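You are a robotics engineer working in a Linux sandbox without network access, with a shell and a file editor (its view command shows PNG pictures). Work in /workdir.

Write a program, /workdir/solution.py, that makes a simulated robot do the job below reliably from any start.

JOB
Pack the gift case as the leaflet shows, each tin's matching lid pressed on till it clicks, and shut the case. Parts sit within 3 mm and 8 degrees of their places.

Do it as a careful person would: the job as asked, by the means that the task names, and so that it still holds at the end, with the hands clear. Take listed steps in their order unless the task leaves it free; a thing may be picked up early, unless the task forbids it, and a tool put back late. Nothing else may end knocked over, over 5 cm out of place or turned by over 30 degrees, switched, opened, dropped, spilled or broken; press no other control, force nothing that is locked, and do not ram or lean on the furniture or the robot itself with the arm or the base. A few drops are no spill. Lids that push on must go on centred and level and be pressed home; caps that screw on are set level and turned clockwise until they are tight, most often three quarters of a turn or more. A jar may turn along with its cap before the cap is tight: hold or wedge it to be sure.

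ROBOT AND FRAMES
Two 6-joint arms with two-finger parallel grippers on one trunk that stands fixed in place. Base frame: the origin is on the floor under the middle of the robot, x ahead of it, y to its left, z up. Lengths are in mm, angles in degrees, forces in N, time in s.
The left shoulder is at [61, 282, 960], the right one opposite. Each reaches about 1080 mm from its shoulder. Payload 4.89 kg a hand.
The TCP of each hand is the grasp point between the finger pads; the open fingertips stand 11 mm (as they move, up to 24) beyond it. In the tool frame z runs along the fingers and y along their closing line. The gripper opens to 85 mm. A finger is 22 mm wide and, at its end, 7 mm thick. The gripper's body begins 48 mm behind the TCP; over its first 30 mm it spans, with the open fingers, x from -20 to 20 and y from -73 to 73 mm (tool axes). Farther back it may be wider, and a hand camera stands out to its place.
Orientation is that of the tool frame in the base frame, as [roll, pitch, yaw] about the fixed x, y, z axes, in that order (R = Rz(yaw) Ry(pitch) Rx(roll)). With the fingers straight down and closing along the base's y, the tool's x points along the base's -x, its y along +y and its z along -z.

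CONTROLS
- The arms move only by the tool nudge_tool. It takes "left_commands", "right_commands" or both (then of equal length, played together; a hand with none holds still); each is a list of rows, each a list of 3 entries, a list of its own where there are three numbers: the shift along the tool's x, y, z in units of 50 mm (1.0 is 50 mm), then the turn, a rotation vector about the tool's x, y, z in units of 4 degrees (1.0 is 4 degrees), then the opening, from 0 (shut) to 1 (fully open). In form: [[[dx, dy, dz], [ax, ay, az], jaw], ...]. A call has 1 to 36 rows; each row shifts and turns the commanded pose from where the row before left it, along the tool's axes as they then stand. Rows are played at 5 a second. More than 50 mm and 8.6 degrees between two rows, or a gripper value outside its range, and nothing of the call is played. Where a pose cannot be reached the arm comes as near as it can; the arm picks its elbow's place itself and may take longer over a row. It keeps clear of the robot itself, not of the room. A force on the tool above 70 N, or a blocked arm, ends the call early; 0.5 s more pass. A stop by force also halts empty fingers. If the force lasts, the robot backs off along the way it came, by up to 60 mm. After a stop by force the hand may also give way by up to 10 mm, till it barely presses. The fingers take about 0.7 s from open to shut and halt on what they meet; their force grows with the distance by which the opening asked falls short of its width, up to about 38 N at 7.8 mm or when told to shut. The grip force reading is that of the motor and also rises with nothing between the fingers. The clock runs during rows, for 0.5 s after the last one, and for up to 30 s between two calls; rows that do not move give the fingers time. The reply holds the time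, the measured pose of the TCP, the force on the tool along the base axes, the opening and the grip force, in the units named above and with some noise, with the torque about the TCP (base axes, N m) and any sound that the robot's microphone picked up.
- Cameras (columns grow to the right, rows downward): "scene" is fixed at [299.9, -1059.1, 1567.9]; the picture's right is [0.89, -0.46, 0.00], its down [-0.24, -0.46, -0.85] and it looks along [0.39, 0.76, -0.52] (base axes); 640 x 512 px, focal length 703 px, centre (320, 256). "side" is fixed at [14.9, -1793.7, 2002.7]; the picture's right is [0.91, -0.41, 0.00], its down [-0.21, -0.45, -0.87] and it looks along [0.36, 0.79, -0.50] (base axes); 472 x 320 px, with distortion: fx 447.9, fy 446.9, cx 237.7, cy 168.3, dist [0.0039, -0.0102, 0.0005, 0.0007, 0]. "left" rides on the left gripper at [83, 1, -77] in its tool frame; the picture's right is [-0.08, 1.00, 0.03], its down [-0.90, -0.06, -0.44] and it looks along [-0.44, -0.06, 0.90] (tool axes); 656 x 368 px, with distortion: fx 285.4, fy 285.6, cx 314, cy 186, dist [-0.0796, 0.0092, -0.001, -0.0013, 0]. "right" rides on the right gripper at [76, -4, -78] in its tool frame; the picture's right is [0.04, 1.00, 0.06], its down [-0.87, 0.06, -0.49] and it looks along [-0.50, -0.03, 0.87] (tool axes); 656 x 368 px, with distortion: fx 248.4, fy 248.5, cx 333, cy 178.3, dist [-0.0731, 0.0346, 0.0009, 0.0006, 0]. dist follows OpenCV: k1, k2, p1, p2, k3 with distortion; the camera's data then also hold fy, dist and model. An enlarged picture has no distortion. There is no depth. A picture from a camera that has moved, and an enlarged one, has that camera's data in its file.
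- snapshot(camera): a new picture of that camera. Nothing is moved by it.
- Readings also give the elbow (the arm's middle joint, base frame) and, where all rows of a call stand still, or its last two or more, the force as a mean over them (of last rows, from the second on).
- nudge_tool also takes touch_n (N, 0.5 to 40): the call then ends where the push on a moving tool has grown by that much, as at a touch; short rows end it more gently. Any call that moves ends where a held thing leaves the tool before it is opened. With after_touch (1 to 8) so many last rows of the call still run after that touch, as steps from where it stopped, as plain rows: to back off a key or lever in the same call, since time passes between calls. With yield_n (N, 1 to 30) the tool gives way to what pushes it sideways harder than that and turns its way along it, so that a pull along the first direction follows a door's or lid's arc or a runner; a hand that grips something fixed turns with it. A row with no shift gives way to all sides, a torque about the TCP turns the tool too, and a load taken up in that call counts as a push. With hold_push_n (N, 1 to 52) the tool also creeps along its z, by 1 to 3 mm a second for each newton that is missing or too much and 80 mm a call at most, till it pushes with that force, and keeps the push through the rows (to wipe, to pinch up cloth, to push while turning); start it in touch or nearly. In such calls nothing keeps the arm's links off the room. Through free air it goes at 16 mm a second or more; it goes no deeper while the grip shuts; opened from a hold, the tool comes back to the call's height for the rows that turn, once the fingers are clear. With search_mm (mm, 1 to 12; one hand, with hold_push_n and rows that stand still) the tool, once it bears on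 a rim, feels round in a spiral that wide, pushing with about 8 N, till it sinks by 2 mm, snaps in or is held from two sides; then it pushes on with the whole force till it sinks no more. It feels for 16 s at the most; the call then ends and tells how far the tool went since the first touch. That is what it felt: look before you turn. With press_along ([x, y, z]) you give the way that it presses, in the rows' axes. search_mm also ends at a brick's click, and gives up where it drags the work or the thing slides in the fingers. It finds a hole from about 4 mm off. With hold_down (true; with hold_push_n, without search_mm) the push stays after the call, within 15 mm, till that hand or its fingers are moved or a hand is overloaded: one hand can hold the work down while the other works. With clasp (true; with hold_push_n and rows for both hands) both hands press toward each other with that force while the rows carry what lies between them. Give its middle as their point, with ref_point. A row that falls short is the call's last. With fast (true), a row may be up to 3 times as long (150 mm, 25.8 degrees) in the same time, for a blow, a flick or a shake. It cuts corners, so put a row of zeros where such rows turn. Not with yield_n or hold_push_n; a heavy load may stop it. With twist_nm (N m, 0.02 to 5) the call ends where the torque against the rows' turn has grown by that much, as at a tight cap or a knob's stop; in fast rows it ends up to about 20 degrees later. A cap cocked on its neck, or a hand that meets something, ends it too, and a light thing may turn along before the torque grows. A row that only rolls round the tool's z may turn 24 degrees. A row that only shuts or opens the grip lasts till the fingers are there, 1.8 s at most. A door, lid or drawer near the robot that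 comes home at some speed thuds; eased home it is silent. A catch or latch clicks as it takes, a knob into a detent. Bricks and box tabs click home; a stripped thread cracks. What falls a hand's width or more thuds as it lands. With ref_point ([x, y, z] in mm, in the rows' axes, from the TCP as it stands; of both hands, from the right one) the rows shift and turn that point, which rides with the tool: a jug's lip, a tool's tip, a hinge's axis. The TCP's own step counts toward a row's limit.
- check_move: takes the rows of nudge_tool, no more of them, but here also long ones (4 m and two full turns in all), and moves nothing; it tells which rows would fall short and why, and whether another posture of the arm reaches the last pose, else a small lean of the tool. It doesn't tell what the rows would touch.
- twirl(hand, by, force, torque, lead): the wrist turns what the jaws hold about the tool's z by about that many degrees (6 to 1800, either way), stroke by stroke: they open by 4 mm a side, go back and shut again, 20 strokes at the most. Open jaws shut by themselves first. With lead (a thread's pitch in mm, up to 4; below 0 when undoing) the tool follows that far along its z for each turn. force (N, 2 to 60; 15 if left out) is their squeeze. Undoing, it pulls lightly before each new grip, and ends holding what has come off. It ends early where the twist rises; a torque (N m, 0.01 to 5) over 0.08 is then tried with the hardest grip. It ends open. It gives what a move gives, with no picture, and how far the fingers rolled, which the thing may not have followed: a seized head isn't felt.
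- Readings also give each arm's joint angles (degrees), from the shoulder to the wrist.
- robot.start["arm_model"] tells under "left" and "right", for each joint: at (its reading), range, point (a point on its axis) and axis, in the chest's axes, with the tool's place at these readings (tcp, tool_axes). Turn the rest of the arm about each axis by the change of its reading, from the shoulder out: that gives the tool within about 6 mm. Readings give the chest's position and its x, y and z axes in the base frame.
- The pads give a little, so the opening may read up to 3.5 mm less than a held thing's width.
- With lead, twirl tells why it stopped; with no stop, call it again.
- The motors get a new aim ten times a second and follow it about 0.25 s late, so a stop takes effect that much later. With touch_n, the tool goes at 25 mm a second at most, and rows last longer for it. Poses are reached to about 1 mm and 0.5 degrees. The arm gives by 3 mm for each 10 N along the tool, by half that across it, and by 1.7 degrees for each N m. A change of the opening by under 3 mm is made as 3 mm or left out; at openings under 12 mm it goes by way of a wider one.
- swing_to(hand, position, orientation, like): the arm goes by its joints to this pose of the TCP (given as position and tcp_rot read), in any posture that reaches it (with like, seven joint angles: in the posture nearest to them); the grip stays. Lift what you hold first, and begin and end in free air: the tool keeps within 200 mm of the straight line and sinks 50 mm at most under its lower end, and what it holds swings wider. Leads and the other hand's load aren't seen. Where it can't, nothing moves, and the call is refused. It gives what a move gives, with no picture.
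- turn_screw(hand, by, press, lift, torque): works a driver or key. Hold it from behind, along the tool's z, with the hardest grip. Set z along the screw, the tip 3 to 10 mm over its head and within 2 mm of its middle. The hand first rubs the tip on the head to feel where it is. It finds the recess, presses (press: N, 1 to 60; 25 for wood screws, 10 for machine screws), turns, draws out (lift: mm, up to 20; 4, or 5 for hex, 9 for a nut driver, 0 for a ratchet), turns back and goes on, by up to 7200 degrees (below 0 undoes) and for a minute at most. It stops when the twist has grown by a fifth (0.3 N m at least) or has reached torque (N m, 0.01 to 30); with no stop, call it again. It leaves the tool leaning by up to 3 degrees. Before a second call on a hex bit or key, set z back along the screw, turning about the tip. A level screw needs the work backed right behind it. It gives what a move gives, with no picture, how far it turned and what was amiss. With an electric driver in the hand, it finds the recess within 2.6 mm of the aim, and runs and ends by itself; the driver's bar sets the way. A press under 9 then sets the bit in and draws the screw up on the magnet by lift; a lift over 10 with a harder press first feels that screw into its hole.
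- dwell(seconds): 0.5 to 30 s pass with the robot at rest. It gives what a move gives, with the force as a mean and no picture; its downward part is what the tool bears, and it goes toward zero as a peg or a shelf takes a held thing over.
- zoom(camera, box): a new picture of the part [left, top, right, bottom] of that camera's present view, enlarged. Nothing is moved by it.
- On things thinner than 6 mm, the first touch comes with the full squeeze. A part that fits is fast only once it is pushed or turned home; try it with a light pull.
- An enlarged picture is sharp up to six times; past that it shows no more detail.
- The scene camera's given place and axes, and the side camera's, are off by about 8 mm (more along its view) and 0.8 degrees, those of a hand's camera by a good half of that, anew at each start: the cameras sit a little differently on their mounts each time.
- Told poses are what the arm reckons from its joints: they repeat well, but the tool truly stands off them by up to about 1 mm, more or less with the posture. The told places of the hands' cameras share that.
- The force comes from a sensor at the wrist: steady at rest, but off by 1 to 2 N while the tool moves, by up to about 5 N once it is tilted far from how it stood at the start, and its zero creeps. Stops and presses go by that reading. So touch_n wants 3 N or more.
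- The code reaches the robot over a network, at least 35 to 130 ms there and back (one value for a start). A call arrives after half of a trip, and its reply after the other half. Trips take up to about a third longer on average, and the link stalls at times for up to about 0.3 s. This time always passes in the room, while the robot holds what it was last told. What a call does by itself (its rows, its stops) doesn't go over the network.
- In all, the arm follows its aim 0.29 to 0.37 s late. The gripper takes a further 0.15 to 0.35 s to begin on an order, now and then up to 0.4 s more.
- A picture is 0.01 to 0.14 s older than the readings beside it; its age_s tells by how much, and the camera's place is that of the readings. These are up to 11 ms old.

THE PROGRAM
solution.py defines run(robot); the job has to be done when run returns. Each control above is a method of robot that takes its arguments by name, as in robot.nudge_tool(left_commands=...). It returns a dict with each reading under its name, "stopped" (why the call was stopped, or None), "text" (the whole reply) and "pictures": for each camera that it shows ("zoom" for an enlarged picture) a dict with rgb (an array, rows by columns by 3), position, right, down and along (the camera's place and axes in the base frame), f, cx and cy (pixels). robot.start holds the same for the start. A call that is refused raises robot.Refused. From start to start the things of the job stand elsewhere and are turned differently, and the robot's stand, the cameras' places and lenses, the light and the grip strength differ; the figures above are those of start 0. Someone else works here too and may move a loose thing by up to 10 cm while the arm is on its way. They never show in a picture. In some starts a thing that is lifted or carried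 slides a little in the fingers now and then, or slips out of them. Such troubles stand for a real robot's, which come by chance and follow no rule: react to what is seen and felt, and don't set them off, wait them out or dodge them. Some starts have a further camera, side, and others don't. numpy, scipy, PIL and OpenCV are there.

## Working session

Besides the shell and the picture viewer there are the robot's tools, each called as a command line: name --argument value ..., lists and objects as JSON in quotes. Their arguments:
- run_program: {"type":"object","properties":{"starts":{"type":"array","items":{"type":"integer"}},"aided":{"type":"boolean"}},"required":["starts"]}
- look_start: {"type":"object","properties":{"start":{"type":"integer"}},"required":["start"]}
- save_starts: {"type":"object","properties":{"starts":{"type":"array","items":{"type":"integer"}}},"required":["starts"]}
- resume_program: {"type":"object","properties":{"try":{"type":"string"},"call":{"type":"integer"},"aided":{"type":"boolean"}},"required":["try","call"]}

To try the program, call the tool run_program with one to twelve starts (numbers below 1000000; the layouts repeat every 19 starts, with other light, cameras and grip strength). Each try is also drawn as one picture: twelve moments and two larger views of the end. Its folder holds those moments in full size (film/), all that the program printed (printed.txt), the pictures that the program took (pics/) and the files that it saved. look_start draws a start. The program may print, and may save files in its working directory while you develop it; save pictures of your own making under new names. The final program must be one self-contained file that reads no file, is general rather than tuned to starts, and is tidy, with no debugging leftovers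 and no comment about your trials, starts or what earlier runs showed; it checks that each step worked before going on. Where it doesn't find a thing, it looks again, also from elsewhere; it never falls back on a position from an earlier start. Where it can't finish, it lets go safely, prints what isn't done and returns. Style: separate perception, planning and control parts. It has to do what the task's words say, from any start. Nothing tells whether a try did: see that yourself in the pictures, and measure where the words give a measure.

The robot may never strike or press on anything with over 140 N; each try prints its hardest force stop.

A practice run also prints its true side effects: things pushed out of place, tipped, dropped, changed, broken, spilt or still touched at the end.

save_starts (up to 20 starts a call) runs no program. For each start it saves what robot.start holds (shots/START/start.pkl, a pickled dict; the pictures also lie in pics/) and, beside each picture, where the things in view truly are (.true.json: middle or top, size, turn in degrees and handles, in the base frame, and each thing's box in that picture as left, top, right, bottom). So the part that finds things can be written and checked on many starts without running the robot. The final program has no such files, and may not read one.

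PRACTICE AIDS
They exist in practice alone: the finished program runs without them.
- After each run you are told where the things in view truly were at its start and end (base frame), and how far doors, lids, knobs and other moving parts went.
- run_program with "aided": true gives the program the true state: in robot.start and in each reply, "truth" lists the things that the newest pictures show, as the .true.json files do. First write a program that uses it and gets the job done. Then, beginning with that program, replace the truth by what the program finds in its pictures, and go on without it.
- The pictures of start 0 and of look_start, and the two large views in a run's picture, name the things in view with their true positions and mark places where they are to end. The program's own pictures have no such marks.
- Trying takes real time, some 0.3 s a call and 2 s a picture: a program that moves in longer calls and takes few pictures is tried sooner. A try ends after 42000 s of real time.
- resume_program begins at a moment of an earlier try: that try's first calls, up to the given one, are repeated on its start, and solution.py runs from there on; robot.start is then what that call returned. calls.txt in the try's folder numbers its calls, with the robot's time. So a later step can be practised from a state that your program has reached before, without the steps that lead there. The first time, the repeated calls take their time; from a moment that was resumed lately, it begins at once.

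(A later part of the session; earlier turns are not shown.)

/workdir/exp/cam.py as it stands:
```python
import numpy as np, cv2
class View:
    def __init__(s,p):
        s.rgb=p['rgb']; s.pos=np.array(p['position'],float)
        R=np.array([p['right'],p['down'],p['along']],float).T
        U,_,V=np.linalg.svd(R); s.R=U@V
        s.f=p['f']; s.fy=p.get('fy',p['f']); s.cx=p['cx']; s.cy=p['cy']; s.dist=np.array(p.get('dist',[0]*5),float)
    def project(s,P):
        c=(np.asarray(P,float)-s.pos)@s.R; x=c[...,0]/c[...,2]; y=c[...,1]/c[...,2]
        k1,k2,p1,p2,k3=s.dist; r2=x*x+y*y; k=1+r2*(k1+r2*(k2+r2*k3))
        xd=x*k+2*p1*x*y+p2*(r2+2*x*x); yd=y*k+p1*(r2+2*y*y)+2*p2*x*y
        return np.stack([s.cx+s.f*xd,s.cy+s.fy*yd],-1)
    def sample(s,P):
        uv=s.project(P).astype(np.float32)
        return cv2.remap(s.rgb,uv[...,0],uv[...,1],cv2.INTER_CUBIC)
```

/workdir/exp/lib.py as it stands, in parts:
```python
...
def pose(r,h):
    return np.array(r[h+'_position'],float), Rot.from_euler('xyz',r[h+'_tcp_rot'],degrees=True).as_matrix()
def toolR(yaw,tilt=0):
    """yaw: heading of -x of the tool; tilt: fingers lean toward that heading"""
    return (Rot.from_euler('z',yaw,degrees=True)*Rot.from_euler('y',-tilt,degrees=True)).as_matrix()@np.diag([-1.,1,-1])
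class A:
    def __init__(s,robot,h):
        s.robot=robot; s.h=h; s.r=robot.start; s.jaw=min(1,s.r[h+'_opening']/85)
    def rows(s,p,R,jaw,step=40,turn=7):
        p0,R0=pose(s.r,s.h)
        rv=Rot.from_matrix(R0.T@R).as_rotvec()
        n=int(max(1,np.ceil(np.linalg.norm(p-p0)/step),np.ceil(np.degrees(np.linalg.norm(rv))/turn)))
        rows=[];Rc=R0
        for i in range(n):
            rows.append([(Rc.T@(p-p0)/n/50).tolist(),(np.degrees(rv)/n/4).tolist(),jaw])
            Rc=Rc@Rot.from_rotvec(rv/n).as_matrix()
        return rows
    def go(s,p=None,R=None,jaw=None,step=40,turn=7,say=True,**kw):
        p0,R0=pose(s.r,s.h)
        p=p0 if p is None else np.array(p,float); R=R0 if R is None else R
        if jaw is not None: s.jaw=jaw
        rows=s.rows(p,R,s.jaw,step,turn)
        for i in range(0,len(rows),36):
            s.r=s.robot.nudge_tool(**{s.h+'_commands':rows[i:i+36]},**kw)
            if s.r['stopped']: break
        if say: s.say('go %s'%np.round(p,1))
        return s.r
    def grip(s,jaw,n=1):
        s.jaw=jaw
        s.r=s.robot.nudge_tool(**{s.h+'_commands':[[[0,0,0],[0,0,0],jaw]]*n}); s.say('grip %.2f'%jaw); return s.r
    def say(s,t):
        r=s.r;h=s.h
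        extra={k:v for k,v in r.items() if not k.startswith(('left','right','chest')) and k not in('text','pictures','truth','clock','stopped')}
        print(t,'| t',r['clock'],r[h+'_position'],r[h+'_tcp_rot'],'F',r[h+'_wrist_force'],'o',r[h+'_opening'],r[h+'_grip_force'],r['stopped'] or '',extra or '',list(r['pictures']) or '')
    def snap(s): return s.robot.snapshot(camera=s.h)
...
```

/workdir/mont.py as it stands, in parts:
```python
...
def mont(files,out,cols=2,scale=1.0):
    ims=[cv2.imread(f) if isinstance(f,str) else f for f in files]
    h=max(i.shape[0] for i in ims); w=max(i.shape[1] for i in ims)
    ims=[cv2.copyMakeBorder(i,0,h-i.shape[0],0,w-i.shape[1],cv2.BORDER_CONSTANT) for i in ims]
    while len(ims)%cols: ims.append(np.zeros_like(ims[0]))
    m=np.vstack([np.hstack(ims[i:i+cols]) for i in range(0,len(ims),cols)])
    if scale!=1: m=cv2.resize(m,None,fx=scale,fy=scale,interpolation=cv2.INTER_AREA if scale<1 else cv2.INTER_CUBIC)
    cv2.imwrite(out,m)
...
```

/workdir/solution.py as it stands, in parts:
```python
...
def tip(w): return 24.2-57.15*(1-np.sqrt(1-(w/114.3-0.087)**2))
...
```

View /workdir/runs/005_start3/film.png

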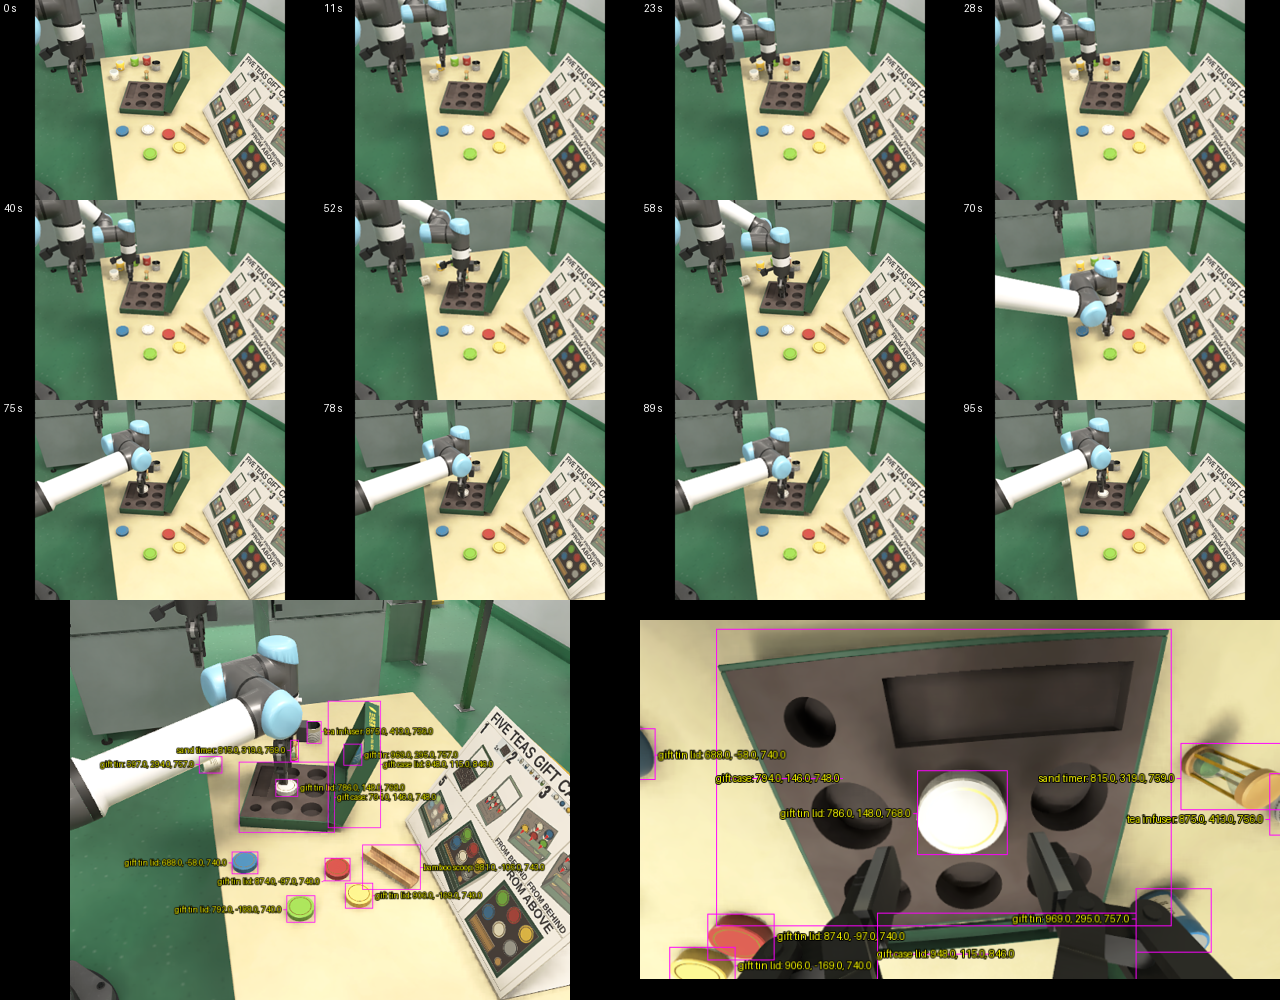

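```bash
cd /workdir
python3 - <<'E'
import re
s=open('/workdir/exp/lib.py').read()
s=s.replace("s.jaw=min(1,s.r[h+'_opening']/85)","s.jaw=min(1,s.r[h+'_opening']/85); s.cmd=pose(s.r,h)")
s=s.replace("p0,R0=pose(s.r,s.h)","p0,R0=s.cmd")
s=s.replace("        if say: s.say('go","        s.cmd=pose(s.r,s.h) if s.r['stopped'] else (p,R)\n        if say: s.say('go")
s=s.replace("k.startswith(('left','right','chest'))","k.startswith(('left','right','chest','stopped'))").replace("r['stopped'] or ''","(r['stopped'] or '')[:90]")
open('/workdir/exp/lib.py','w').write(s)
E
cat > exp/e3.py <<'E'
def tr(robot,cam,names):
    for t in robot.snapshot(camera=cam)['truth']:
        if t['name'] in names and np.hypot(t['centre'][0]-794,t['centre'][1]-146)<170: print('   TRUTH',t['name'],t['centre'],t.get('yaw'),t.get('tilt'),t.get('foot_top_z'),t.get('now'))
def run(robot):
    L=A(robot,'left'); R=A(robot,'right')
    s=1.015; a=np.radians(-101.4); ex=np.array([np.cos(a),np.sin(a),0]); ey=np.array([-np.sin(a),np.cos(a),0]); T=733.6
    C=np.array([794,146,0.])
    def raw(a,d,**kw):
        a.go(a.cmd[0]+np.array(d),**kw)
    L.go([644,342,850],toolR(-11),jaw=0.8); L.go([644,342,T+31+21],toolR(-11))
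    L.grip(0); L.go([644,342,830],toolR(-11))
    P=C+s*(-8*ey)
    L.go(P+[0,0,830],toolR(-11),step=25); L.go(P+[0,0,T+52+34],toolR(-11))
    tr(robot,'scene',['gift tin'])
    L.go(P+[0,0,T+48],toolR(-11),touch_n=6,step=3)
    tr(robot,'scene',['gift tin','gift case'])
    L.grip(58/85); raw(L,[0,0,90]); tr(robot,'left',['gift tin'])
    L.go([600,400,1000],toolR(0))
    R.go([794,-63,850],toolR(-11),jaw=68/85); R.go([794,-63,T+22.5],toolR(-11))
    R.grip(0); R.go([794,-63,830],toolR(-11)); robot.zoom(camera='right',box=[230,170,430,330])
    R.go(P+[0,0,835],toolR(-11),step=25); R.snap(); R.go(P+[0,0,T+22.5+58],toolR(-11)); R.snap()
    tr(robot,'scene',['gift tin','gift tin lid'])
    R.go(P+[0,0,T+22.5+35],toolR(-11),touch_n=4,step=2); tr(robot,'scene',['gift tin','gift tin lid'])
    for i in range(16):
        raw(R,[0,0,-1.5])
        if R.r['right_wrist_force'][2]>45: break
    tr(robot,'scene',['gift tin','gift tin lid'])
    R.go(pose(R.r,'right')[0])
    R.grip(62/85); raw(R,[0,0,60]); tr(robot,'right',['gift tin','gift tin lid','gift case'])
E
cat exp/lib.py exp/e3.py > solution.py
```

```text
(no output)
```

run_program --starts '[3]' --aided true

```text
start 3: the program ran to its end; ended at 49 s after 46 calls; force stops 0; side effects: none; picture: runs/006_start3/film.png
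truly, at the start (base frame, mm): gift case middle [794.0, 146.0, 748.0], turned -101.0 degrees; gift tin middle [756.0, 476.0, 757.0], turned -146.0 degrees; gift tin middle [827.0, 480.0, 757.0], turned -110.0 degrees; gift tin middle [675.0, 436.0, 757.0], turned 106.0 degrees; gift tin middle [969.0, 295.0, 757.0], turned -74.0 degrees; gift tin middle [644.0, 342.0, 757.0], turned -50.0 degrees; tea infuser middle [875.0, 413.0, 756.0], turned -162.0 degrees; sand timer middle [815.0, 319.0, 759.0], turned -51.0 degrees; bamboo scoop middle [981.0, -106.0, 743.0], turned 129.0 degrees; gift tin lid middle [792.0, -188.0, 740.0], turned -33.0 degrees; gift tin lid middle [874.0, -97.0, 740.0], turned -175.0 degrees; gift tin lid middle [906.0, -169.0, 740.0], turned 180.0 degrees; gift tin lid middle [688.0, -58.0, 740.0], turned -94.0 degrees; gift tin lid middle [794.0, -63.0, 740.0], turned -126.0 degrees; gift case lid middle [948.0, 115.0, 846.0], turned to 110.0 degrees (shut 0.0, open 110.0)
truly, at the end (base frame, mm): gift case middle [794.0, 146.0, 748.0], turned -101.0 degrees; gift tin middle [756.0, 476.0, 757.0], turned -146.0 degrees; gift tin middle [827.0, 480.0, 757.0], turned -110.0 degrees; gift tin middle [675.0, 436.0, 757.0], turned 106.0 degrees; gift tin middle [969.0, 295.0, 757.0], turned -74.0 degrees; gift tin middle [787.0, 148.0, 763.0], turned -51.0 degrees; tea infuser middle [875.0, 413.0, 756.0], turned -162.0 degrees; sand timer middle [815.0, 319.0, 759.0], turned -51.0 degrees; bamboo scoop middle [981.0, -106.0, 743.0], turned 129.0 degrees; gift tin lid middle [792.0, -188.0, 740.0], turned -33.0 degrees; gift tin lid middle [874.0, -97.0, 740.0], turned -175.0 degrees; gift tin lid middle [906.0, -169.0, 740.0], turned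 180.0 degrees; gift tin lid middle [688.0, -58.0, 740.0], turned -94.0 degrees; gift tin lid middle [787.0, 148.0, 783.0], turned -132.0 degrees; gift case lid middle [948.0, 115.0, 846.0], turned to 110.0 degrees (shut 0.0, open 110.0)
truly, parts that move: gift case lid turns from 0 (shut) to 110 (open) degrees: 110 at the start, 110 to 110 on the way, 110 at the end
RUTH gift tin lid [786.0, 148.0, 784.0] -126.0 0 [778.0, 791.0] None
go [786.  147.4 799.5] | t 32.4 [786.0, 147.3, 800.9] [179.9, 0.2, 168.9] F [0.0, -0.1, 3.7] o 52.1 33.7   
go [786.  147.4 798. ] | t 33.3 [786.1, 147.4, 800.8] [179.8, 0.2, 168.9] F [-0.5, -0.1, 5.2] o 52.1 34.5   
go [786.  147.4 796.5] | t 34.2 [786.1, 147.5, 800.8] [179.8, 0.2, 168.9] F [-0.7, -0.2, 6.8] o 52.1 33.6   
go [786.  147.4 795. ] | t 35.1 [786.2, 147.6, 800.7] [179.8, 0.3, 168.9] F [-0.9, -0.3, 10.1] o 52.1 33.9   
go [786.  147.4 793.5] | t 36.0 [786.3, 147.8, 800.7] [179.8, 0.3, 168.9] F [-1.5, -0.6, 11.6] o 52.1 34.1   
go [786.  147.4 792. ] | t 36.9 [786.8, 148.1, 800.5] [179.7, 0.4, 168.9] F [-2.2, -1.3, 14.9] o 52.1 33.6   
go [786.  147.4 790.5] | t 37.8 [787.0, 147.9, 800.1] [179.6, 0.4, 168.9] F [-2.1, -0.1, 15.4] o 52.1 33.6   
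go [786.  147.4 789. ] | t 38.7 [786.8, 147.5, 798.4] [179.6, 0.5, 168.9] F [-0.5, 0.3, 15.7] o 52.1 34.3   
go [786.  147.4 787.5] | t 39.6 [787.1, 147.9, 796.4] [179.7, 0.4, 168.9] F [-1.8, -1.2, 15.3] o 52.1 33.1   
go [786.  147.4 786. ] | t 40.5 [786.9, 147.8, 795.0] [179.6, 0.5, 168.9] F [-0.2, 0.1, 15.0] o 51.7 32.7   
go [786.  147.4 784.5] | t 41.4 [787.1, 147.8, 793.1] [179.7, 0.5, 168.9] F [-0.4, -0.8, 14.9] o 51.7 31.9   
go [786.  147.4 783. ] | t 42.3 [786.8, 147.9, 791.6] [179.6, 0.5, 168.9] F [-0.1, 0.2, 14.6] o 51.7 31.9   
go [786.  147.4 781.5] | t 43.2 [786.7, 147.5, 789.7] [179.6, 0.5, 169.0] F [-0.2, 0.1, 13.1] o 51.1 31.5   
go [786.  147.4 780. ] | t 44.1 [786.8, 148.0, 788.5] [179.8, 0.4, 168.9] F [-2.8, -0.9, 15.7] o 51.1 30.9  {'heard': 'snap'} 
go [786.  147.4 778.5] | t 45.0 [786.8, 147.9, 788.5] [179.6, 0.5, 168.9] F [-0.2, 0.6, 16.4] o 51.1 31.4   
go [786.  147.4 777. ] | t 45.9 [786.7, 147.8, 788.4] [179.6, 0.5, 168.9] F [-0.3, 0.6, 20.0] o 51.1 31.3   
   TRUTH gift tin [787.0, 148.0, 763.0] -51.0 0 [740.0, 787.0] None
   TRUTH gift tin lid [787.0, 148.0, 783.0] -132.0 0 [777.0, 789.0] None
go [786.7 147.8 788.4] | t 46.9 [787.1, 148.0, 788.6] [179.9, 0.2, 168.9] F [-0.9, -0.4, 3.3] o 51.1 30.9   
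grip 0.73 | t 48.2 [786.9, 147.9, 788.1] [179.9, 0.2, 168.9] F [-0.1, 0.0, 0.1] o 61.9 0.2   
go [786.7 147.8 848.4] | t 49.3 [785.7, 146.7, 828.6] [179.8, 0.3, 168.9] F [-0.2, -0.2, -0.2] o 61.9 0.0   
   TRUTH gift case [794.0, 146.0, 748.0] -101.0 0 [734.0, 762.0] None
   TRUTH gift tin [787.0, 148.0, 763.0] -51.0 0 [740.0, 787.0] None
   TRUTH gift tin lid [787.0, 148.0, 783.0] -132.0 0 [777.0, 789.0] None
```

```bash
cd /workdir; cat runs/006_start3/printed.txt | head -22
```

```text
go [644. 342. 850.] | t 1.7 [643.8, 341.1, 850.4] [-180.0, 0.0, 168.9] F [-0.2, -0.3, 0.5] o 68.4 0.1   
go [644.  342.  785.6] | t 2.8 [643.7, 342.0, 786.1] [-179.9, 0.0, 168.9] F [-0.3, 0.3, 0.4] o 68.4 0.1   
grip 0.00 | t 4.9 [643.8, 342.2, 785.6] [-180.0, 0.0, 168.9] F [-0.2, 0.4, 0.4] o 46.4 33.5   
go [644. 342. 830.] | t 6.0 [643.9, 342.1, 829.6] [-179.9, 0.0, 168.9] F [-0.5, -0.2, -0.7] o 46.4 34.1   
go [786.  147.6 830. ] | t 8.9 [786.5, 146.7, 829.6] [-180.0, 0.0, 168.9] F [-0.2, 0.1, 0.0] o 46.4 33.3   
go [786.  147.6 819.6] | t 9.8 [786.7, 146.9, 819.9] [-180.0, 0.0, 168.9] F [-0.3, 0.2, 0.1] o 46.4 33.6   
   TRUTH gift tin [786.0, 146.0, 791.0] -51.0 0 [768.0, 815.0] None
go [786.  147.6 781.6] | t 12.9 [786.6, 147.5, 791.9] [-180.0, 0.0, 168.9] F [-0.7, 0.1, 1.6] o 46.4 33.7 stopped in row 12 (left hand): the force on the tool changed by as much as was asked; the   
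   TRUTH gift case [794.0, 146.0, 748.0] -101.0 0 [734.0, 762.0] None
   TRUTH gift tin [786.0, 146.0, 763.0] -51.0 0 [740.0, 787.0] None
grip 0.68 | t 14.3 [786.6, 147.4, 791.9] [-180.0, 0.0, 168.9] F [-0.4, 0.0, 0.5] o 58.0 0.0   
go [786.6 147.5 881.9] | t 15.6 [786.4, 147.1, 881.8] [-180.0, 0.1, 168.9] F [0.0, -0.1, -0.1] o 58.0 0.0   
   TRUTH gift tin [786.0, 146.0, 763.0] -51.0 0 [740.0, 787.0] None
go [ 600.  400. 1000.] | t 18.3 [599.0, 399.7, 999.4] [-180.0, 0.0, 179.9] F [-0.1, -0.2, -0.2] o 58.0 0.1   
go [794. -63. 850.] | t 20.4 [794.0, -63.1, 849.8] [180.0, 0.0, 168.9] F [0.2, -0.2, 0.0] o 68.4 0.1   
go [794.  -63.  756.1] | t 21.7 [794.1, -63.2, 756.3] [179.9, 0.1, 168.9] F [-0.2, 0.2, 0.8] o 68.4 0.1   
grip 0.00 | t 23.8 [794.0, -63.2, 756.1] [179.9, 0.1, 168.9] F [-0.2, -0.1, 0.5] o 52.1 34.0   
go [794. -63. 830.] | t 24.9 [793.6, -63.2, 829.9] [179.9, 0.1, 168.9] F [0.1, -0.3, -0.5] o 52.1 33.9   
go [786.  147.6 835. ] | t 27.6 [784.5, 145.9, 834.6] [179.8, 0.2, 168.9] F [-0.1, -0.6, 0.2] o 52.1 33.2   
go [786.  147.6 814.1] | t 28.6 [785.9, 147.4, 814.5] [179.9, 0.1, 168.9] F [0.1, -0.4, 0.1] o 52.1 33.8   
   TRUTH gift tin [786.0, 146.0, 763.0] -51.0 0 [740.0, 787.0] None
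   TRUTH gift tin lid [786.0, 148.0, 798.0] -126.0 0 [792.0, 804.0] None
```

```bash
cd /workdir
cat > exp/e4.py <<'E'
def tr(robot,cam='scene'):
    for t in robot.snapshot(camera=cam)['truth']:
        if t['name'].startswith('gift case'): print('   TRUTH',t['name'],t['centre'],t.get('yaw'),t.get('now'))
def run(robot):
    L=A(robot,'left'); R=A(robot,'right')
    R.go([450,-500,1000],toolR(0))
    s=0.949; a=np.radians(85.7); ex=np.array([np.cos(a),np.sin(a),0]); ey=np.array([-np.sin(a),np.cos(a),0]); ez=np.array([0,0,1.])
    piv=np.array([741,60,757.])
    def pt(ang,l,n):
        t=np.radians(ang); d=-ey*np.cos(t)+ez*np.sin(t); m=ey*np.sin(t)+ez*np.cos(t)
        return piv+d*l+m*n
    def tcp(ang): return pt(ang,184-14,30.5+11)+[0,0,14]
    L.go([590,70,1000],toolR(-4),jaw=0); L.go(tcp(116),toolR(-4))
    for ang in (110,104,98,92,86,80,74,68,62,56,50,44,38,32,26,20,14,8,4):
        L.go(tcp(ang),toolR(-4),step=8); tr(robot)
    L.go(tcp(-3),toolR(-4),step=3,touch_n=10); tr(robot)
    L.go(tcp(30),toolR(-4)); tr(robot); L.snap()
E
cat exp/lib.py exp/e4.py > solution.py
```

```text
(no output)
```

run_program --starts '[9]' --aided true

```text
start 9: the program ran to its end; ended at 39 s after 46 calls; force stops 0; side effects: none; picture: runs/007_start9/film.png
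truly, at the start (base frame, mm): gift case middle [833.0, 53.0, 744.0], turned 86.0 degrees; gift tin middle [791.0, 319.0, 752.0], turned 179.0 degrees; gift tin middle [720.0, 351.0, 752.0], turned -125.0 degrees; gift tin middle [726.0, 256.0, 752.0], turned 178.0 degrees; gift tin middle [974.0, 222.0, 752.0], turned 67.0 degrees; gift tin middle [872.0, 254.0, 752.0], turned 42.0 degrees; tea infuser middle [949.0, 421.0, 751.0], turned -179.0 degrees; sand timer middle [914.0, 314.0, 754.0], turned 151.0 degrees; bamboo scoop middle [914.0, -264.0, 739.0], turned -105.0 degrees; gift tin lid middle [651.0, -133.0, 736.0], turned 156.0 degrees; gift tin lid middle [914.0, -161.0, 736.0], turned -38.0 degrees; gift tin lid middle [736.0, -261.0, 736.0], turned 130.0 degrees; gift tin lid middle [619.0, -398.0, 736.0], turned 124.0 degrees; gift tin lid middle [754.0, -361.0, 736.0], turned 118.0 degrees; gift case lid middle [686.0, 64.0, 835.0], turned to 110.0 degrees (shut 0.0, open 110.0)
truly, at the end (base frame, mm): gift case middle [833.0, 53.0, 744.0], turned 86.0 degrees; gift tin middle [791.0, 319.0, 752.0], turned 179.0 degrees; gift tin middle [720.0, 351.0, 752.0], turned -125.0 degrees; gift tin middle [726.0, 256.0, 752.0], turned 178.0 degrees; gift tin middle [974.0, 222.0, 752.0], turned 67.0 degrees; gift tin middle [872.0, 254.0, 752.0], turned 42.0 degrees; tea infuser middle [949.0, 421.0, 751.0], turned -179.0 degrees; sand timer middle [914.0, 314.0, 754.0], turned 151.0 degrees; bamboo scoop middle [914.0, -264.0, 739.0], turned -105.0 degrees; gift tin lid middle [651.0, -133.0, 736.0], turned 156.0 degrees; gift tin lid middle [914.0, -161.0, 736.0], turned -38.0 degrees; gift tin lid middle [736.0, -261.0, 736.0], turned 130.0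 degrees; gift tin lid middle [619.0, -398.0, 736.0], turned 124.0 degrees; gift tin lid middle [754.0, -361.0, 736.0], turned 118.0 degrees; gift case lid middle [833.0, 53.0, 782.0], turned to -0.0 degrees (shut 0.0, open 110.0)
truly, parts that move: gift case lid turns from 0 (shut) to 110 (open) degrees: 110 at the start, -0 to 110 on the way, -0 at the end
.0, 934.8] [180.0, 0.0, 176.0] F [-0.1, 0.1, 0.3] o 0.0 31.9  {'heard': 'click'} 
   TRUTH gift case [833.0, 53.0, 744.0] 86.0 None
   TRUTH gift case lid [833.0, 53.0, 782.0] None -0.0
go [818.3  54.2 927.9] | t 22.4 [818.1, 55.0, 928.0] [180.0, 0.0, 176.0] F [-0.1, 0.3, -0.2] o 0.0 32.0   
   TRUTH gift case [833.0, 53.0, 744.0] 86.0 None
   TRUTH gift case lid [833.0, 53.0, 782.0] None -0.0
go [834.2  53.  918.9] | t 23.9 [833.8, 54.8, 919.2] [180.0, 0.0, 176.0] F [0.0, 0.2, -0.4] o 0.0 30.9   
   TRUTH gift case [833.0, 53.0, 744.0] 86.0 None
   TRUTH gift case lid [833.0, 53.0, 782.0] None -0.0
go [849.1  51.9 908.4] | t 25.5 [848.5, 52.8, 908.8] [180.0, 0.0, 176.0] F [-0.2, 0.0, 0.4] o 0.0 31.4   
   TRUTH gift case [833.0, 53.0, 744.0] 86.0 None
   TRUTH gift case lid [833.0, 53.0, 782.0] None -0.0
go [862.8  50.8 896.3] | t 26.9 [862.9, 52.2, 896.2] [180.0, 0.0, 176.0] F [-0.2, 0.0, 0.1] o 0.0 32.2   
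   TRUTH gift case [833.0, 53.0, 744.0] 86.0 None
   TRUTH gift case lid [833.0, 53.0, 782.0] None -0.0
go [875.2  49.9 882.8] | t 28.4 [874.5, 51.7, 882.5] [180.0, 0.0, 176.0] F [-0.2, 0.2, 0.1] o 0.0 31.0   
   TRUTH gift case [833.0, 53.0, 744.0] 86.0 None
   TRUTH gift case lid [833.0, 53.0, 782.0] None -0.0
go [886.1  49.1 868.1] | t 29.9 [885.9, 50.5, 868.5] [180.0, 0.0, 176.0] F [0.2, 0.1, -0.1] o 0.0 31.1   
   TRUTH gift case [833.0, 53.0, 744.0] 86.0 None
   TRUTH gift case lid [833.0, 53.0, 782.0] None -0.0
go [895.5  48.4 852.4] | t 31.4 [894.7, 50.0, 852.3] [180.0, 0.0, 176.0] F [0.2, 0.1, 0.1] o 0.0 31.5   
   TRUTH gift case [833.0, 53.0, 744.0] 86.0 None
   TRUTH gift case lid [833.0, 53.0, 782.0] None -0.0
go [903.1  47.8 835.8] | t 33.1 [900.9, 49.9, 835.3] [180.0, 0.1, 176.0] F [0.0, 0.2, 0.4] o 0.0 31.4   
   TRUTH gift case [833.0, 53.0, 744.0] 86.0 None
   TRUTH gift case lid [833.0, 53.0, 782.0] None -0.0
go [907.2  47.5 824.3] | t 34.4 [902.4, 49.5, 830.7] [-179.9, 0.3, 176.0] F [-0.1, 0.2, 0.3] o 0.0 31.7   
   TRUTH gift case [833.0, 53.0, 744.0] 86.0 None
   TRUTH gift case lid [833.0, 53.0, 782.0] None -0.0
go [912.5  47.1 803.5] | t 36.9 [905.9, 49.9, 812.7] [-179.7, 0.4, 176.0] F [-1.1, -1.4, 7.3] o 0.0 28.5   
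   TRUTH gift case [833.0, 53.0, 744.0] 86.0 None
   TRUTH gift case lid [833.0, 53.0, 782.0] None -0.0
go [867.1  50.5 891.9] | t 38.5 [862.3, 53.4, 897.0] [-179.8, 0.5, 176.0] F [0.0, -0.1, -0.1] o 0.0 31.1   
   TRUTH gift case [833.0, 53.0, 744.0] 86.0 None
   TRUTH gift case lid [833.0, 53.0, 782.0] None -0.0
```

```bash
cd /workdir; cat runs/007_start9/printed.txt | head -36 | cut -c1-170
```

```text
go [ 450. -500. 1000.] | t 2.5 [449.9, -500.1, 1000.1] [179.9, 0.1, -180.0] F [0.0, 0.5, -0.2] o 85.1 0.1   
go [ 590.   70. 1000.] | t 4.7 [589.4, 69.5, 1000.3] [179.5, 0.0, 176.0] F [0.1, 0.3, -0.2] o 0.0 31.4   
go [629.5  68.4 905.6] | t 6.0 [629.1, 68.4, 906.2] [180.0, 0.0, 176.0] F [0.5, 0.0, -0.2] o 0.0 31.9   
go [644.1  67.3 916.6] | t 7.3 [643.5, 67.3, 916.1] [180.0, 0.0, 176.0] F [-0.8, 0.4, -0.5] o 0.0 31.2   
   TRUTH gift case [833.0, 53.0, 744.0] 86.0 None
   TRUTH gift case lid [689.0, 64.0, 837.0] None 108.0
go [659.8  66.1 925.9] | t 8.9 [658.9, 66.8, 926.2] [180.0, 0.0, 176.0] F [-0.2, 0.4, -0.3] o 0.0 31.6   
   TRUTH gift case [833.0, 53.0, 744.0] 86.0 None
   TRUTH gift case lid [697.0, 63.0, 841.0] None 102.8
go [676.4  64.9 933.6] | t 10.3 [675.9, 65.1, 933.7] [180.0, 0.0, 176.0] F [-0.3, 0.5, -0.3] o 0.0 31.7   
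   TRUTH gift case [833.0, 53.0, 744.0] 86.0 None
   TRUTH gift case lid [705.0, 62.0, 845.0] None 97.2
go [693.7  63.6 939.4] | t 11.9 [693.2, 64.1, 940.0] [180.0, 0.0, 176.0] F [-0.3, 0.3, -0.2] o 0.0 31.5   
   TRUTH gift case [833.0, 53.0, 744.0] 86.0 None
   TRUTH gift case lid [714.0, 62.0, 848.0] None 91.7
go [711.5  62.2 943.5] | t 13.3 [711.1, 62.9, 943.0] [180.0, 0.0, 176.0] F [-0.5, 0.0, 0.2] o 0.0 31.7   
   TRUTH gift case [833.0, 53.0, 744.0] 86.0 None
   TRUTH gift case lid [723.0, 61.0, 851.0] None 85.6
go [729.7  60.9 945.6] | t 14.8 [729.2, 61.6, 945.9] [180.0, 0.0, 176.0] F [-0.4, 0.2, 0.0] o 0.0 31.8   
   TRUTH gift case [833.0, 53.0, 744.0] 86.0 None
   TRUTH gift case lid [734.0, 60.0, 852.0] None 79.2
go [747.9  59.5 945.9] | t 16.4 [747.8, 60.1, 945.8] [180.0, 0.0, 176.0] F [-0.3, 0.3, -0.5] o 0.0 31.2   
   TRUTH gift case [833.0, 53.0, 744.0] 86.0 None
   TRUTH gift case lid [744.0, 59.0, 853.0] None 72.9
go [766.1  58.1 944.2] | t 17.9 [765.4, 59.3, 944.2] [180.0, 0.0, 176.0] F [-0.3, 0.3, -0.6] o 0.0 31.3   
   TRUTH gift case [833.0, 53.0, 744.0] 86.0 None
   TRUTH gift case lid [754.0, 59.0, 852.0] None 66.8
go [784.   56.8 940.6] | t 19.4 [783.8, 57.6, 940.2] [180.0, 0.0, 176.0] F [0.0, -0.1, 0.0] o 0.0 31.5   
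   TRUTH gift case [833.0, 53.0, 744.0] 86.0 None
   TRUTH gift case lid [794.0, 56.0, 837.0] None 41.1
go [801.5  55.5 935.1] | t 20.9 [801.2, 57.0, 934.8] [180.0, 0.0, 176.0] F [-0.1, 0.1, 0.3] o 0.0 31.9  {'heard': 'click'} 
   TRUTH gift case [833.0, 53.0, 744.0] 86.0 None
   TRUTH gift case lid [833.0, 53.0, 782.0] None -0.0
go [818.3  54.2 927.9] | t 22.4 [818.1, 55.0, 928.0] [180.0, 0.0, 176.0] F [-0.1, 0.3, -0.2] o 0.0 32.0   
   TRUTH gift case [833.0, 53.0, 744.0] 86.0 None
   TRUTH gift case lid [833.0, 53.0, 782.0] None -0.0
```

```bash
cd /workdir
mkdir -p src; cat > src/a_base.py <<'E'
"""Pack the five-teas gift case as its leaflet shows, and shut it.

The file has five parts: shared geometry, perception, planning, control and
the job itself. Lengths are in mm, angles in degrees, frames are 4x4 matrices.
"""
import itertools
from dataclasses import dataclass

import cv2
import numpy as np
from scipy.optimize import linear_sum_assignment
from scipy.spatial.transform import Rotation

# =============================================================================
# Geometry and the product's proportions
# =============================================================================

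UP = np.array([0.0, 0.0, 1.0])
FINGERS_DOWN = np.diag([-1.0, 1.0, -1.0])

# Nominal sizes; the true ones are these times one scale, which is measured.
# The case's frame lies in the middle of the insert's top, y toward the hinge.
CASE_SIZE = np.array([214.0, 194.0, 28.0])
COVER_DEPTH = 32.0
COVER_OPEN = 110.0
POCKETS = [(x, y) for y in (58.0, -8.0) for x in (-66.0, 0.0, 66.0)]
POCKET_RADIUS = 23.65
POCKET_DEPTH = 22.0
TIMER_POCKET = (72.0, -66.0)
TIMER_POCKET_RADIUS = 12.6
SLOT = (-30.0, -66.0)
SLOT_SIZE = (123.0, 34.0)
SLOT_DEPTH = 9.0
PART_SIZE = {"tin": (46.0, 46.0, 46.0), "lid": (51.2, 51.2, 12.0), "infuser": (46.0, 46.0, 44.0),
             "timer": (24.0, 24.0, 50.0), "scoop": (120.0, 32.0, 18.0)}
LID_PLATE = 2.0
COLOURS = ("white", "blue", "yellow", "red", "green")


def unit(vector):
    return vector / np.maximum(np.linalg.norm(vector, axis=-1, keepdims=True), 1e-9)


def wrap(angle):
    return (angle + 180.0) % 360.0 - 180.0


def heading_of(vector):
    return np.degrees(np.arctan2(vector[..., 1], vector[..., 0]))


def angle_between(a, b):
    return np.degrees(np.arccos(np.clip(np.sum(unit(a) * unit(b), axis=-1), -1.0, 1.0)))


def turned(axes, angles):
    return Rotation.from_euler(axes, angles, degrees=True).as_matrix()


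def frame(origin, rotation=np.eye(3)):
    origin = np.asarray(origin, float)
    result = np.zeros(np.broadcast_shapes(origin.shape[:-1], rotation.shape[:-2]) + (4, 4))
    result[..., :3, :3], result[..., :3, 3], result[..., 3, 3] = rotation, origin, 1.0
    return result


def carry(pose, points):
    """Points given in a frame (or in each of many frames), in the base frame."""
    moved = np.asarray(points, float) @ np.swapaxes(pose[..., :3, :3], -1, -2)
    return moved + (pose[..., None, :3, 3] if np.ndim(points) > 1 else pose[..., :3, 3])


def shifted(pose, shift):
    return frame(pose[..., :3, 3] + shift, pose[..., :3, :3])


def stepped(pose, step):
    """A frame after a shift along, and a turn about, its own axes."""
    return pose @ frame(step[:3], Rotation.from_rotvec(step[3:6], degrees=True).as_matrix())


def tool_rotation(yaw, tilt, slope=0.0):
    """The tool's axes. Tilt is about the closing line; the fingers lean toward the heading yaw."""
    return turned("ZXY", np.stack(np.broadcast_arrays(yaw, slope, -tilt), -1)) @ FINGERS_DOWN


def tool_angles(pose):
    """Yaw, tilt and slope of a tool frame."""
    angles = Rotation.from_matrix(pose[..., :3, :3] @ FINGERS_DOWN).as_euler("ZXY", degrees=True)
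    return angles[..., 0], -angles[..., 2], angles[..., 1]


def fingertip(opening):
    """How far the fingertips stand beyond the TCP; they swing on 57 mm links."""
    return 24.3 - 57.15 * (1.0 - np.sqrt(1.0 - (opening / 114.3 - 0.1) ** 2))


@dataclass
class Solid:
    """A box, or a cylinder along its z, centred in its frame."""
    pose: np.ndarray
    size: np.ndarray
    is_round: bool = False

    def distance(self, points):
        local = (points - self.pose[:3, 3]) @ self.pose[:3, :3]
        excess = np.abs(local) - np.asarray(self.size) / 2
        if self.is_round:
            excess = excess[..., 1:]
            excess[..., 0] = np.hypot(local[..., 0], local[..., 1]) - self.size[0] / 2
        return np.linalg.norm(np.maximum(excess, 0.0), axis=-1) + np.minimum(excess.max(-1), 0.0)

    def hides(self, points, eye):
        """Which of the points have this solid between them and the eye."""
        half = np.asarray(self.size) / 2
        start = (points - self.pose[:3, 3]) @ self.pose[:3, :3]
        ray = (eye - points) @ self.pose[:3, :3] + 1e-9
        bounds = np.sort([(-half - start) / ray, (half - start) / ray], axis=0)
        enter, leave = bounds[0].max(-1), bounds[1].min(-1)
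        if self.is_round:
            span = np.sum(ray[..., :2] ** 2, -1)
            middle = -np.sum(start[..., :2] * ray[..., :2], -1) / span
            outside = (np.sum(start[..., :2] ** 2, -1) - half[0] ** 2) / span
            chord = np.sqrt(np.maximum(middle ** 2 - outside, 0.0))
            enter, leave = np.maximum(enter, middle - chord), np.minimum(leave, middle + chord)
        return np.maximum(enter, 0.005) < np.minimum(leave, 1.0)


@dataclass(eq=False)
class Part:
    """One loose part. Its frame is in its middle, z up as it is to be packed."""
    kind: str
    colour: str
    scale: float
    pocket: tuple = None
    pose: np.ndarray = None
    packed: bool = False

    def __str__(self):
        return f"{self.colour} {self.kind}"

    @property
    def size(self):
        return np.array(PART_SIZE[self.kind]) * self.scale

    @property
    def is_round(self):
        return self.kind != "scoop"

    def solid(self):
        return Solid(self.pose, self.size, self.is_round)

    def half_height(self, rotation):
        """How far the part reaches below its middle when it is turned so."""
        upward = np.abs(rotation[..., 2, :3])
        if self.is_round:
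            level = np.hypot(upward[..., 0], upward[..., 1])
            return (level * self.size[0] + upward[..., 2] * self.size[2]) / 2
        return upward @ self.size / 2


@dataclass
class Case:
    """The gift case; its hinged lid is called the cover here."""
    pose: np.ndarray
    scale: float
    cover_angle: float = COVER_OPEN

    @property
    def top(self):
        return self.pose[2, 3]

    @property
    def table(self):
        return self.top - CASE_SIZE[2] * self.scale

    def at(self, x, y, z):
        """The frame at a nominal place of the case."""
        return self.pose @ frame(np.array([x, y, z]) * self.scale)

    def seat(self, part):
        """The frame that a part has once it is packed."""
        half = PART_SIZE[part.kind][2] / 2
        if part.kind == "lid":
            return self.at(*part.pocket, PART_SIZE["tin"][2] - POCKET_DEPTH + LID_PLATE - half)
        return self.at(*part.pocket, half - (POCKET_DEPTH if part.is_round else SLOT_DEPTH))

    def hinge(self, angle):
        """The cover's frame: on the hinge, with the case's axes when it is shut."""
        return self.at(0.0, CASE_SIZE[1] / 2, 0.0) @ frame([0, 0, 0], turned("x", -angle))

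    def body(self):
        return Solid(self.at(0.0, 0.0, -CASE_SIZE[2] / 2), CASE_SIZE * self.scale)

    def cover(self):
        size = np.array([*CASE_SIZE[:2], COVER_DEPTH]) * self.scale
        return Solid(self.hinge(self.cover_angle) @ frame(size * [0.0, -0.5, 0.5]), size)


E
cat > src/c_plan.py <<'E'
# =============================================================================
# Planning
# =============================================================================

FULL_OPENING = 85.0
LINK_RADIUS = 46.0


class ArmModel:
    """Reach and bulk of one arm, in the posture with the elbow up and the wrist down."""

    def __init__(self, model, chest, camera):
        points, axes = np.array(model["point"]) + chest, np.array(model["axis"])
        wrist = points[5] + axes[5] * ((points[6] - points[5]) @ axes[5])
        self.base = points[0]
        self.upper = np.linalg.norm(np.cross(points[3] - points[1], axes[1]))
        self.fore = np.linalg.norm(np.cross(points[4] - points[3], axes[1]))
        self.offset = (wrist - self.base) @ axes[1]
        self.link = np.linalg.norm(wrist - points[5])
        self.hand = np.linalg.norm(np.array(model["tcp"]) + chest - wrist)
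        self.camera = camera

    def posture(self, poses):
        """For tool frames: whether they are in reach, the last joint's angle, and the joints' places."""
        along = poses[:, :3, 2]
        wrist = poses[:, :3, 3] - self.hand * along
        spread = np.maximum(np.linalg.norm((wrist - self.base)[:, :2], axis=1), 150.0)
        heading = np.radians(heading_of(wrist - self.base)) - np.arcsin(self.offset / spread)
        ahead = np.stack([np.cos(heading), np.sin(heading), 0.0 * heading], -1)
        aside = np.cross(UP, ahead)
        link = unit(np.cross(along, aside))
        knuckle = wrist - self.link * link
        forearm_end = knuckle - self.offset * aside
        span = forearm_end - self.base
        stretch = np.linalg.norm(span, axis=1)
        foot = (stretch ** 2 + self.upper ** 2 - self.fore ** 2) / (2 * stretch)
        rise = np.sqrt(np.maximum(self.upper ** 2 - foot ** 2, 0.0))
        elbow = self.base + unit(span) * foot[:, None] + np.cross(unit(span), aside) * rise[:, None]
        roll = np.degrees(np.arctan2(-np.sum(poses[:, :3, 1] * link, 1), -np.sum(poses[:, :3, 0] * link, 1)))
        in_reach = ((stretch < self.upper + self.fore - 7.0) & (np.sum(span * ahead, 1) > 220.0)
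                    & (np.abs(roll) < 166.0) & (np.abs(np.sum(along * aside, 1)) < 0.92)
                    & (np.abs(heading) < 1.4))
        return in_reach, roll, (elbow, forearm_end, knuckle, wrist)

    def hand_balls(self, opening):
        """Balls (x, y, z, radius) in the tool frame that stand for the hand and its camera."""
        inner, tip = opening / 2, fingertip(opening)
        finger = [(x, inner + y, tip - z, 0.0) for x in (-11.0, 0.0, 11.0)
                  for y, z in ((0, 0), (7, 0), (13, 6), (0, 18), (13, 20), (14, 34))]
        finger += [(x, inner + 5, tip - 45, 8.0) for x in (-13.0, 13.0)]
        finger += [(0.0, inner + 14, tip - 51, 15.0), (0.0, 0.6 * inner + 33, tip - 74, 16.0),
                   (0.0, 0.22 * inner + 51, tip - 96, 16.0), (0.0, 20.0, -72.0, 24.0)]
        body = [(0.0, 0.0, -108.0, 43.0), (0.0, 0.0, -138.0, 44.0), (55.0, 0.0, -105.0, 14.0),
                (-44.0, 0.0, -82.0, 22.0), (-44.0, 0.0, -105.0, 22.0),
                (*carry(self.camera, [0.0, 0.0, -12.0]), 25.0)]
        body += [(0.0, 0.0, -z, LINK_RADIUS) for z in (170.0, 200.0, 230.0, 260.0)]
        return np.vstack([finger, np.array(finger) * [1, -1, 1, 1], body])

    def clearance(self, poses, balls, solids):
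        """The least gap between arm and solids for each tool frame; -inf where out of reach."""
        in_reach, _, joints = self.posture(poses)
        gaps = np.full(len(poses), -np.inf)
        links = [np.linspace(a[in_reach], b[in_reach], count, axis=1)
                 for a, b, count in zip(joints, joints[1:], (12, 5, 4))]
        centres = np.concatenate([carry(poses[in_reach], balls[:, :3])] + links, axis=1)
        radii = np.full(centres.shape[1], LINK_RADIUS)
        radii[:len(balls)] = balls[:, 3]
        gaps[in_reach] = np.min([(solid.distance(centres) - radii).min(1) for solid in solids], axis=0)
        return gaps

    def sweep(self, start, end, step, turn):
        """Tool frames from start to end, turning the way round that the wrist allows."""
        ends = np.array([start, end])
        yaw, tilt, slope = tool_angles(ends)
        roll = self.posture(ends)[1]
        state = np.column_stack([ends[:, :3, 3], roll + wrap(yaw - roll), tilt, slope])
        change = state[1] - state[0]
        count = int(max(np.linalg.norm(change[:3]) / step, np.linalg.norm(change[3:]) / turn)) + 1
        states = np.linspace(state[0], state[1], count + 1)[1:]
        return frame(states[:, :3], tool_rotation(*states[:, 3:].T))


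E
cat > /tmp/a.py <<'E'
exec(open('src/a_base.py').read()); exec(open('src/c_plan.py').read())
import sys; sys.path[:0]=['exp','.']
import pickle,json,mont
from cam import View
s=pickle.load(open('shots/3/start.pkl','rb'))
def cam(h):
    p=s['pictures'][h]; T=frame(s[h+'_position'],turned('xyz',s[h+'_tcp_rot']))
    return np.linalg.inv(T)@frame(p['position'],np.array([p['right'],p['down'],p['along']]).T)
for h in('left','right'):
    m=ArmModel(s['arm_model'][h],np.array(s['chest position']),cam(h)); print(vars(m))
    print(m.posture(frame(s[h+'_position'],turned('xyz',s[h+'_tcp_rot']))[None]), s[h+'_elbow'], s[h+'_joint angles'])
ims=[]
for n,yaw,w in (('002',0,85),('005',90,85),('007',90,51),('009',90,0)):
    p=json.load(open(f'runs/003_start3/pics/{n}_zoom.json')); p['rgb']=cv2.imread(f'runs/003_start3/pics/{n}_zoom.png'); v=View(p)
    im=np.clip(255*(p['rgb']/255.)**0.55,0,255).astype(np.uint8)
    T=frame(np.array([700,-150,900.])+[7,0,-6],tool_rotation(yaw,0)); b=m.hand_balls(w); P=carry(T,b[:,:3])
    for q,r,z in zip(v.project(P),b[:,3],(P-v.pos)@v.R[:,2]): cv2.circle(im,tuple(int(x) for x in q),max(1,int(r*v.f/z)),(0,0,255),1)
    ims.append(im)
mont.mont(ims,'view/m.png',2,1)
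E
python3 /tmp/a.py
```

```text
{'base': array([ 60. , 420.1, 959.9]), 'upper': np.float64(424.97352721702975), 'fore': np.float64(391.9747685640778), 'offset': np.float64(-134.03544), 'link': np.float64(100.01684358566727), 'hand': np.float64(242.10002068396074), 'camera': array([[ 1.110e-02, -8.756e-01, -4.829e-01,  7.810e+01],
       [ 9.997e-01, -2.200e-03,  2.690e-02,  4.600e+00],
       [-2.460e-02, -4.830e-01,  8.752e-01, -8.080e+01],
       [ 0.000e+00,  0.000e+00,  0.000e+00,  1.000e+00]])}
(array([ True]), array([-9.67196188]), (array([[ 200.89437991,  444.1125611 , 1360.11827726]]), array([[ 577.08592366,  508.22670415, 1270.60002068]]), array([[ 599.60481557,  376.09647035, 1270.60002068]]), array([[ 698.2       ,  392.9       , 1270.60002068]]))) [202.0, 437.1, 1360.1] [-9.7, 19.7, 0.0, 83.6, 103.2, 90.0, -9.6]
{'base': array([  60. , -419.9,  959.9]), 'upper': np.float64(424.9919328389983), 'fore': np.float64(392.0013869549096), 'offset': np.float64(133.94513999999998), 'link': np.float64(100.04780710380436), 'hand': np.float64(242.08011907333503), 'camera': array([[-8.37822520e-02, -8.71141668e-01, -4.83773320e-01,
         8.04640907e+01],
       [ 9.95300000e-01, -9.61000000e-02,  7.00000000e-04,
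         5.00000000e-01],
       [-4.70538441e-02, -4.81480305e-01,  8.75145676e-01,
        -7.79405550e+01],
       [ 0.00000000e+00,  0.00000000e+00,  0.00000000e+00,
         1.00000000e+00]])}
(array([ True]), array([-17.85522467]), (array([[ 172.00281473, -383.82065599, 1368.2770236 ]]), array([[ 533.81806191, -267.26950681, 1272.5135446 ]]), array([[ 492.74870076, -139.77594577, 1272.5135446 ]]), array([[ 587.9774907 , -109.1       , 1272.67975036]]))) [170.0, -377.1, 1367.7] [17.9, 16.1, 0.0, 88.0, 104.2, 90.0, 17.9]
```

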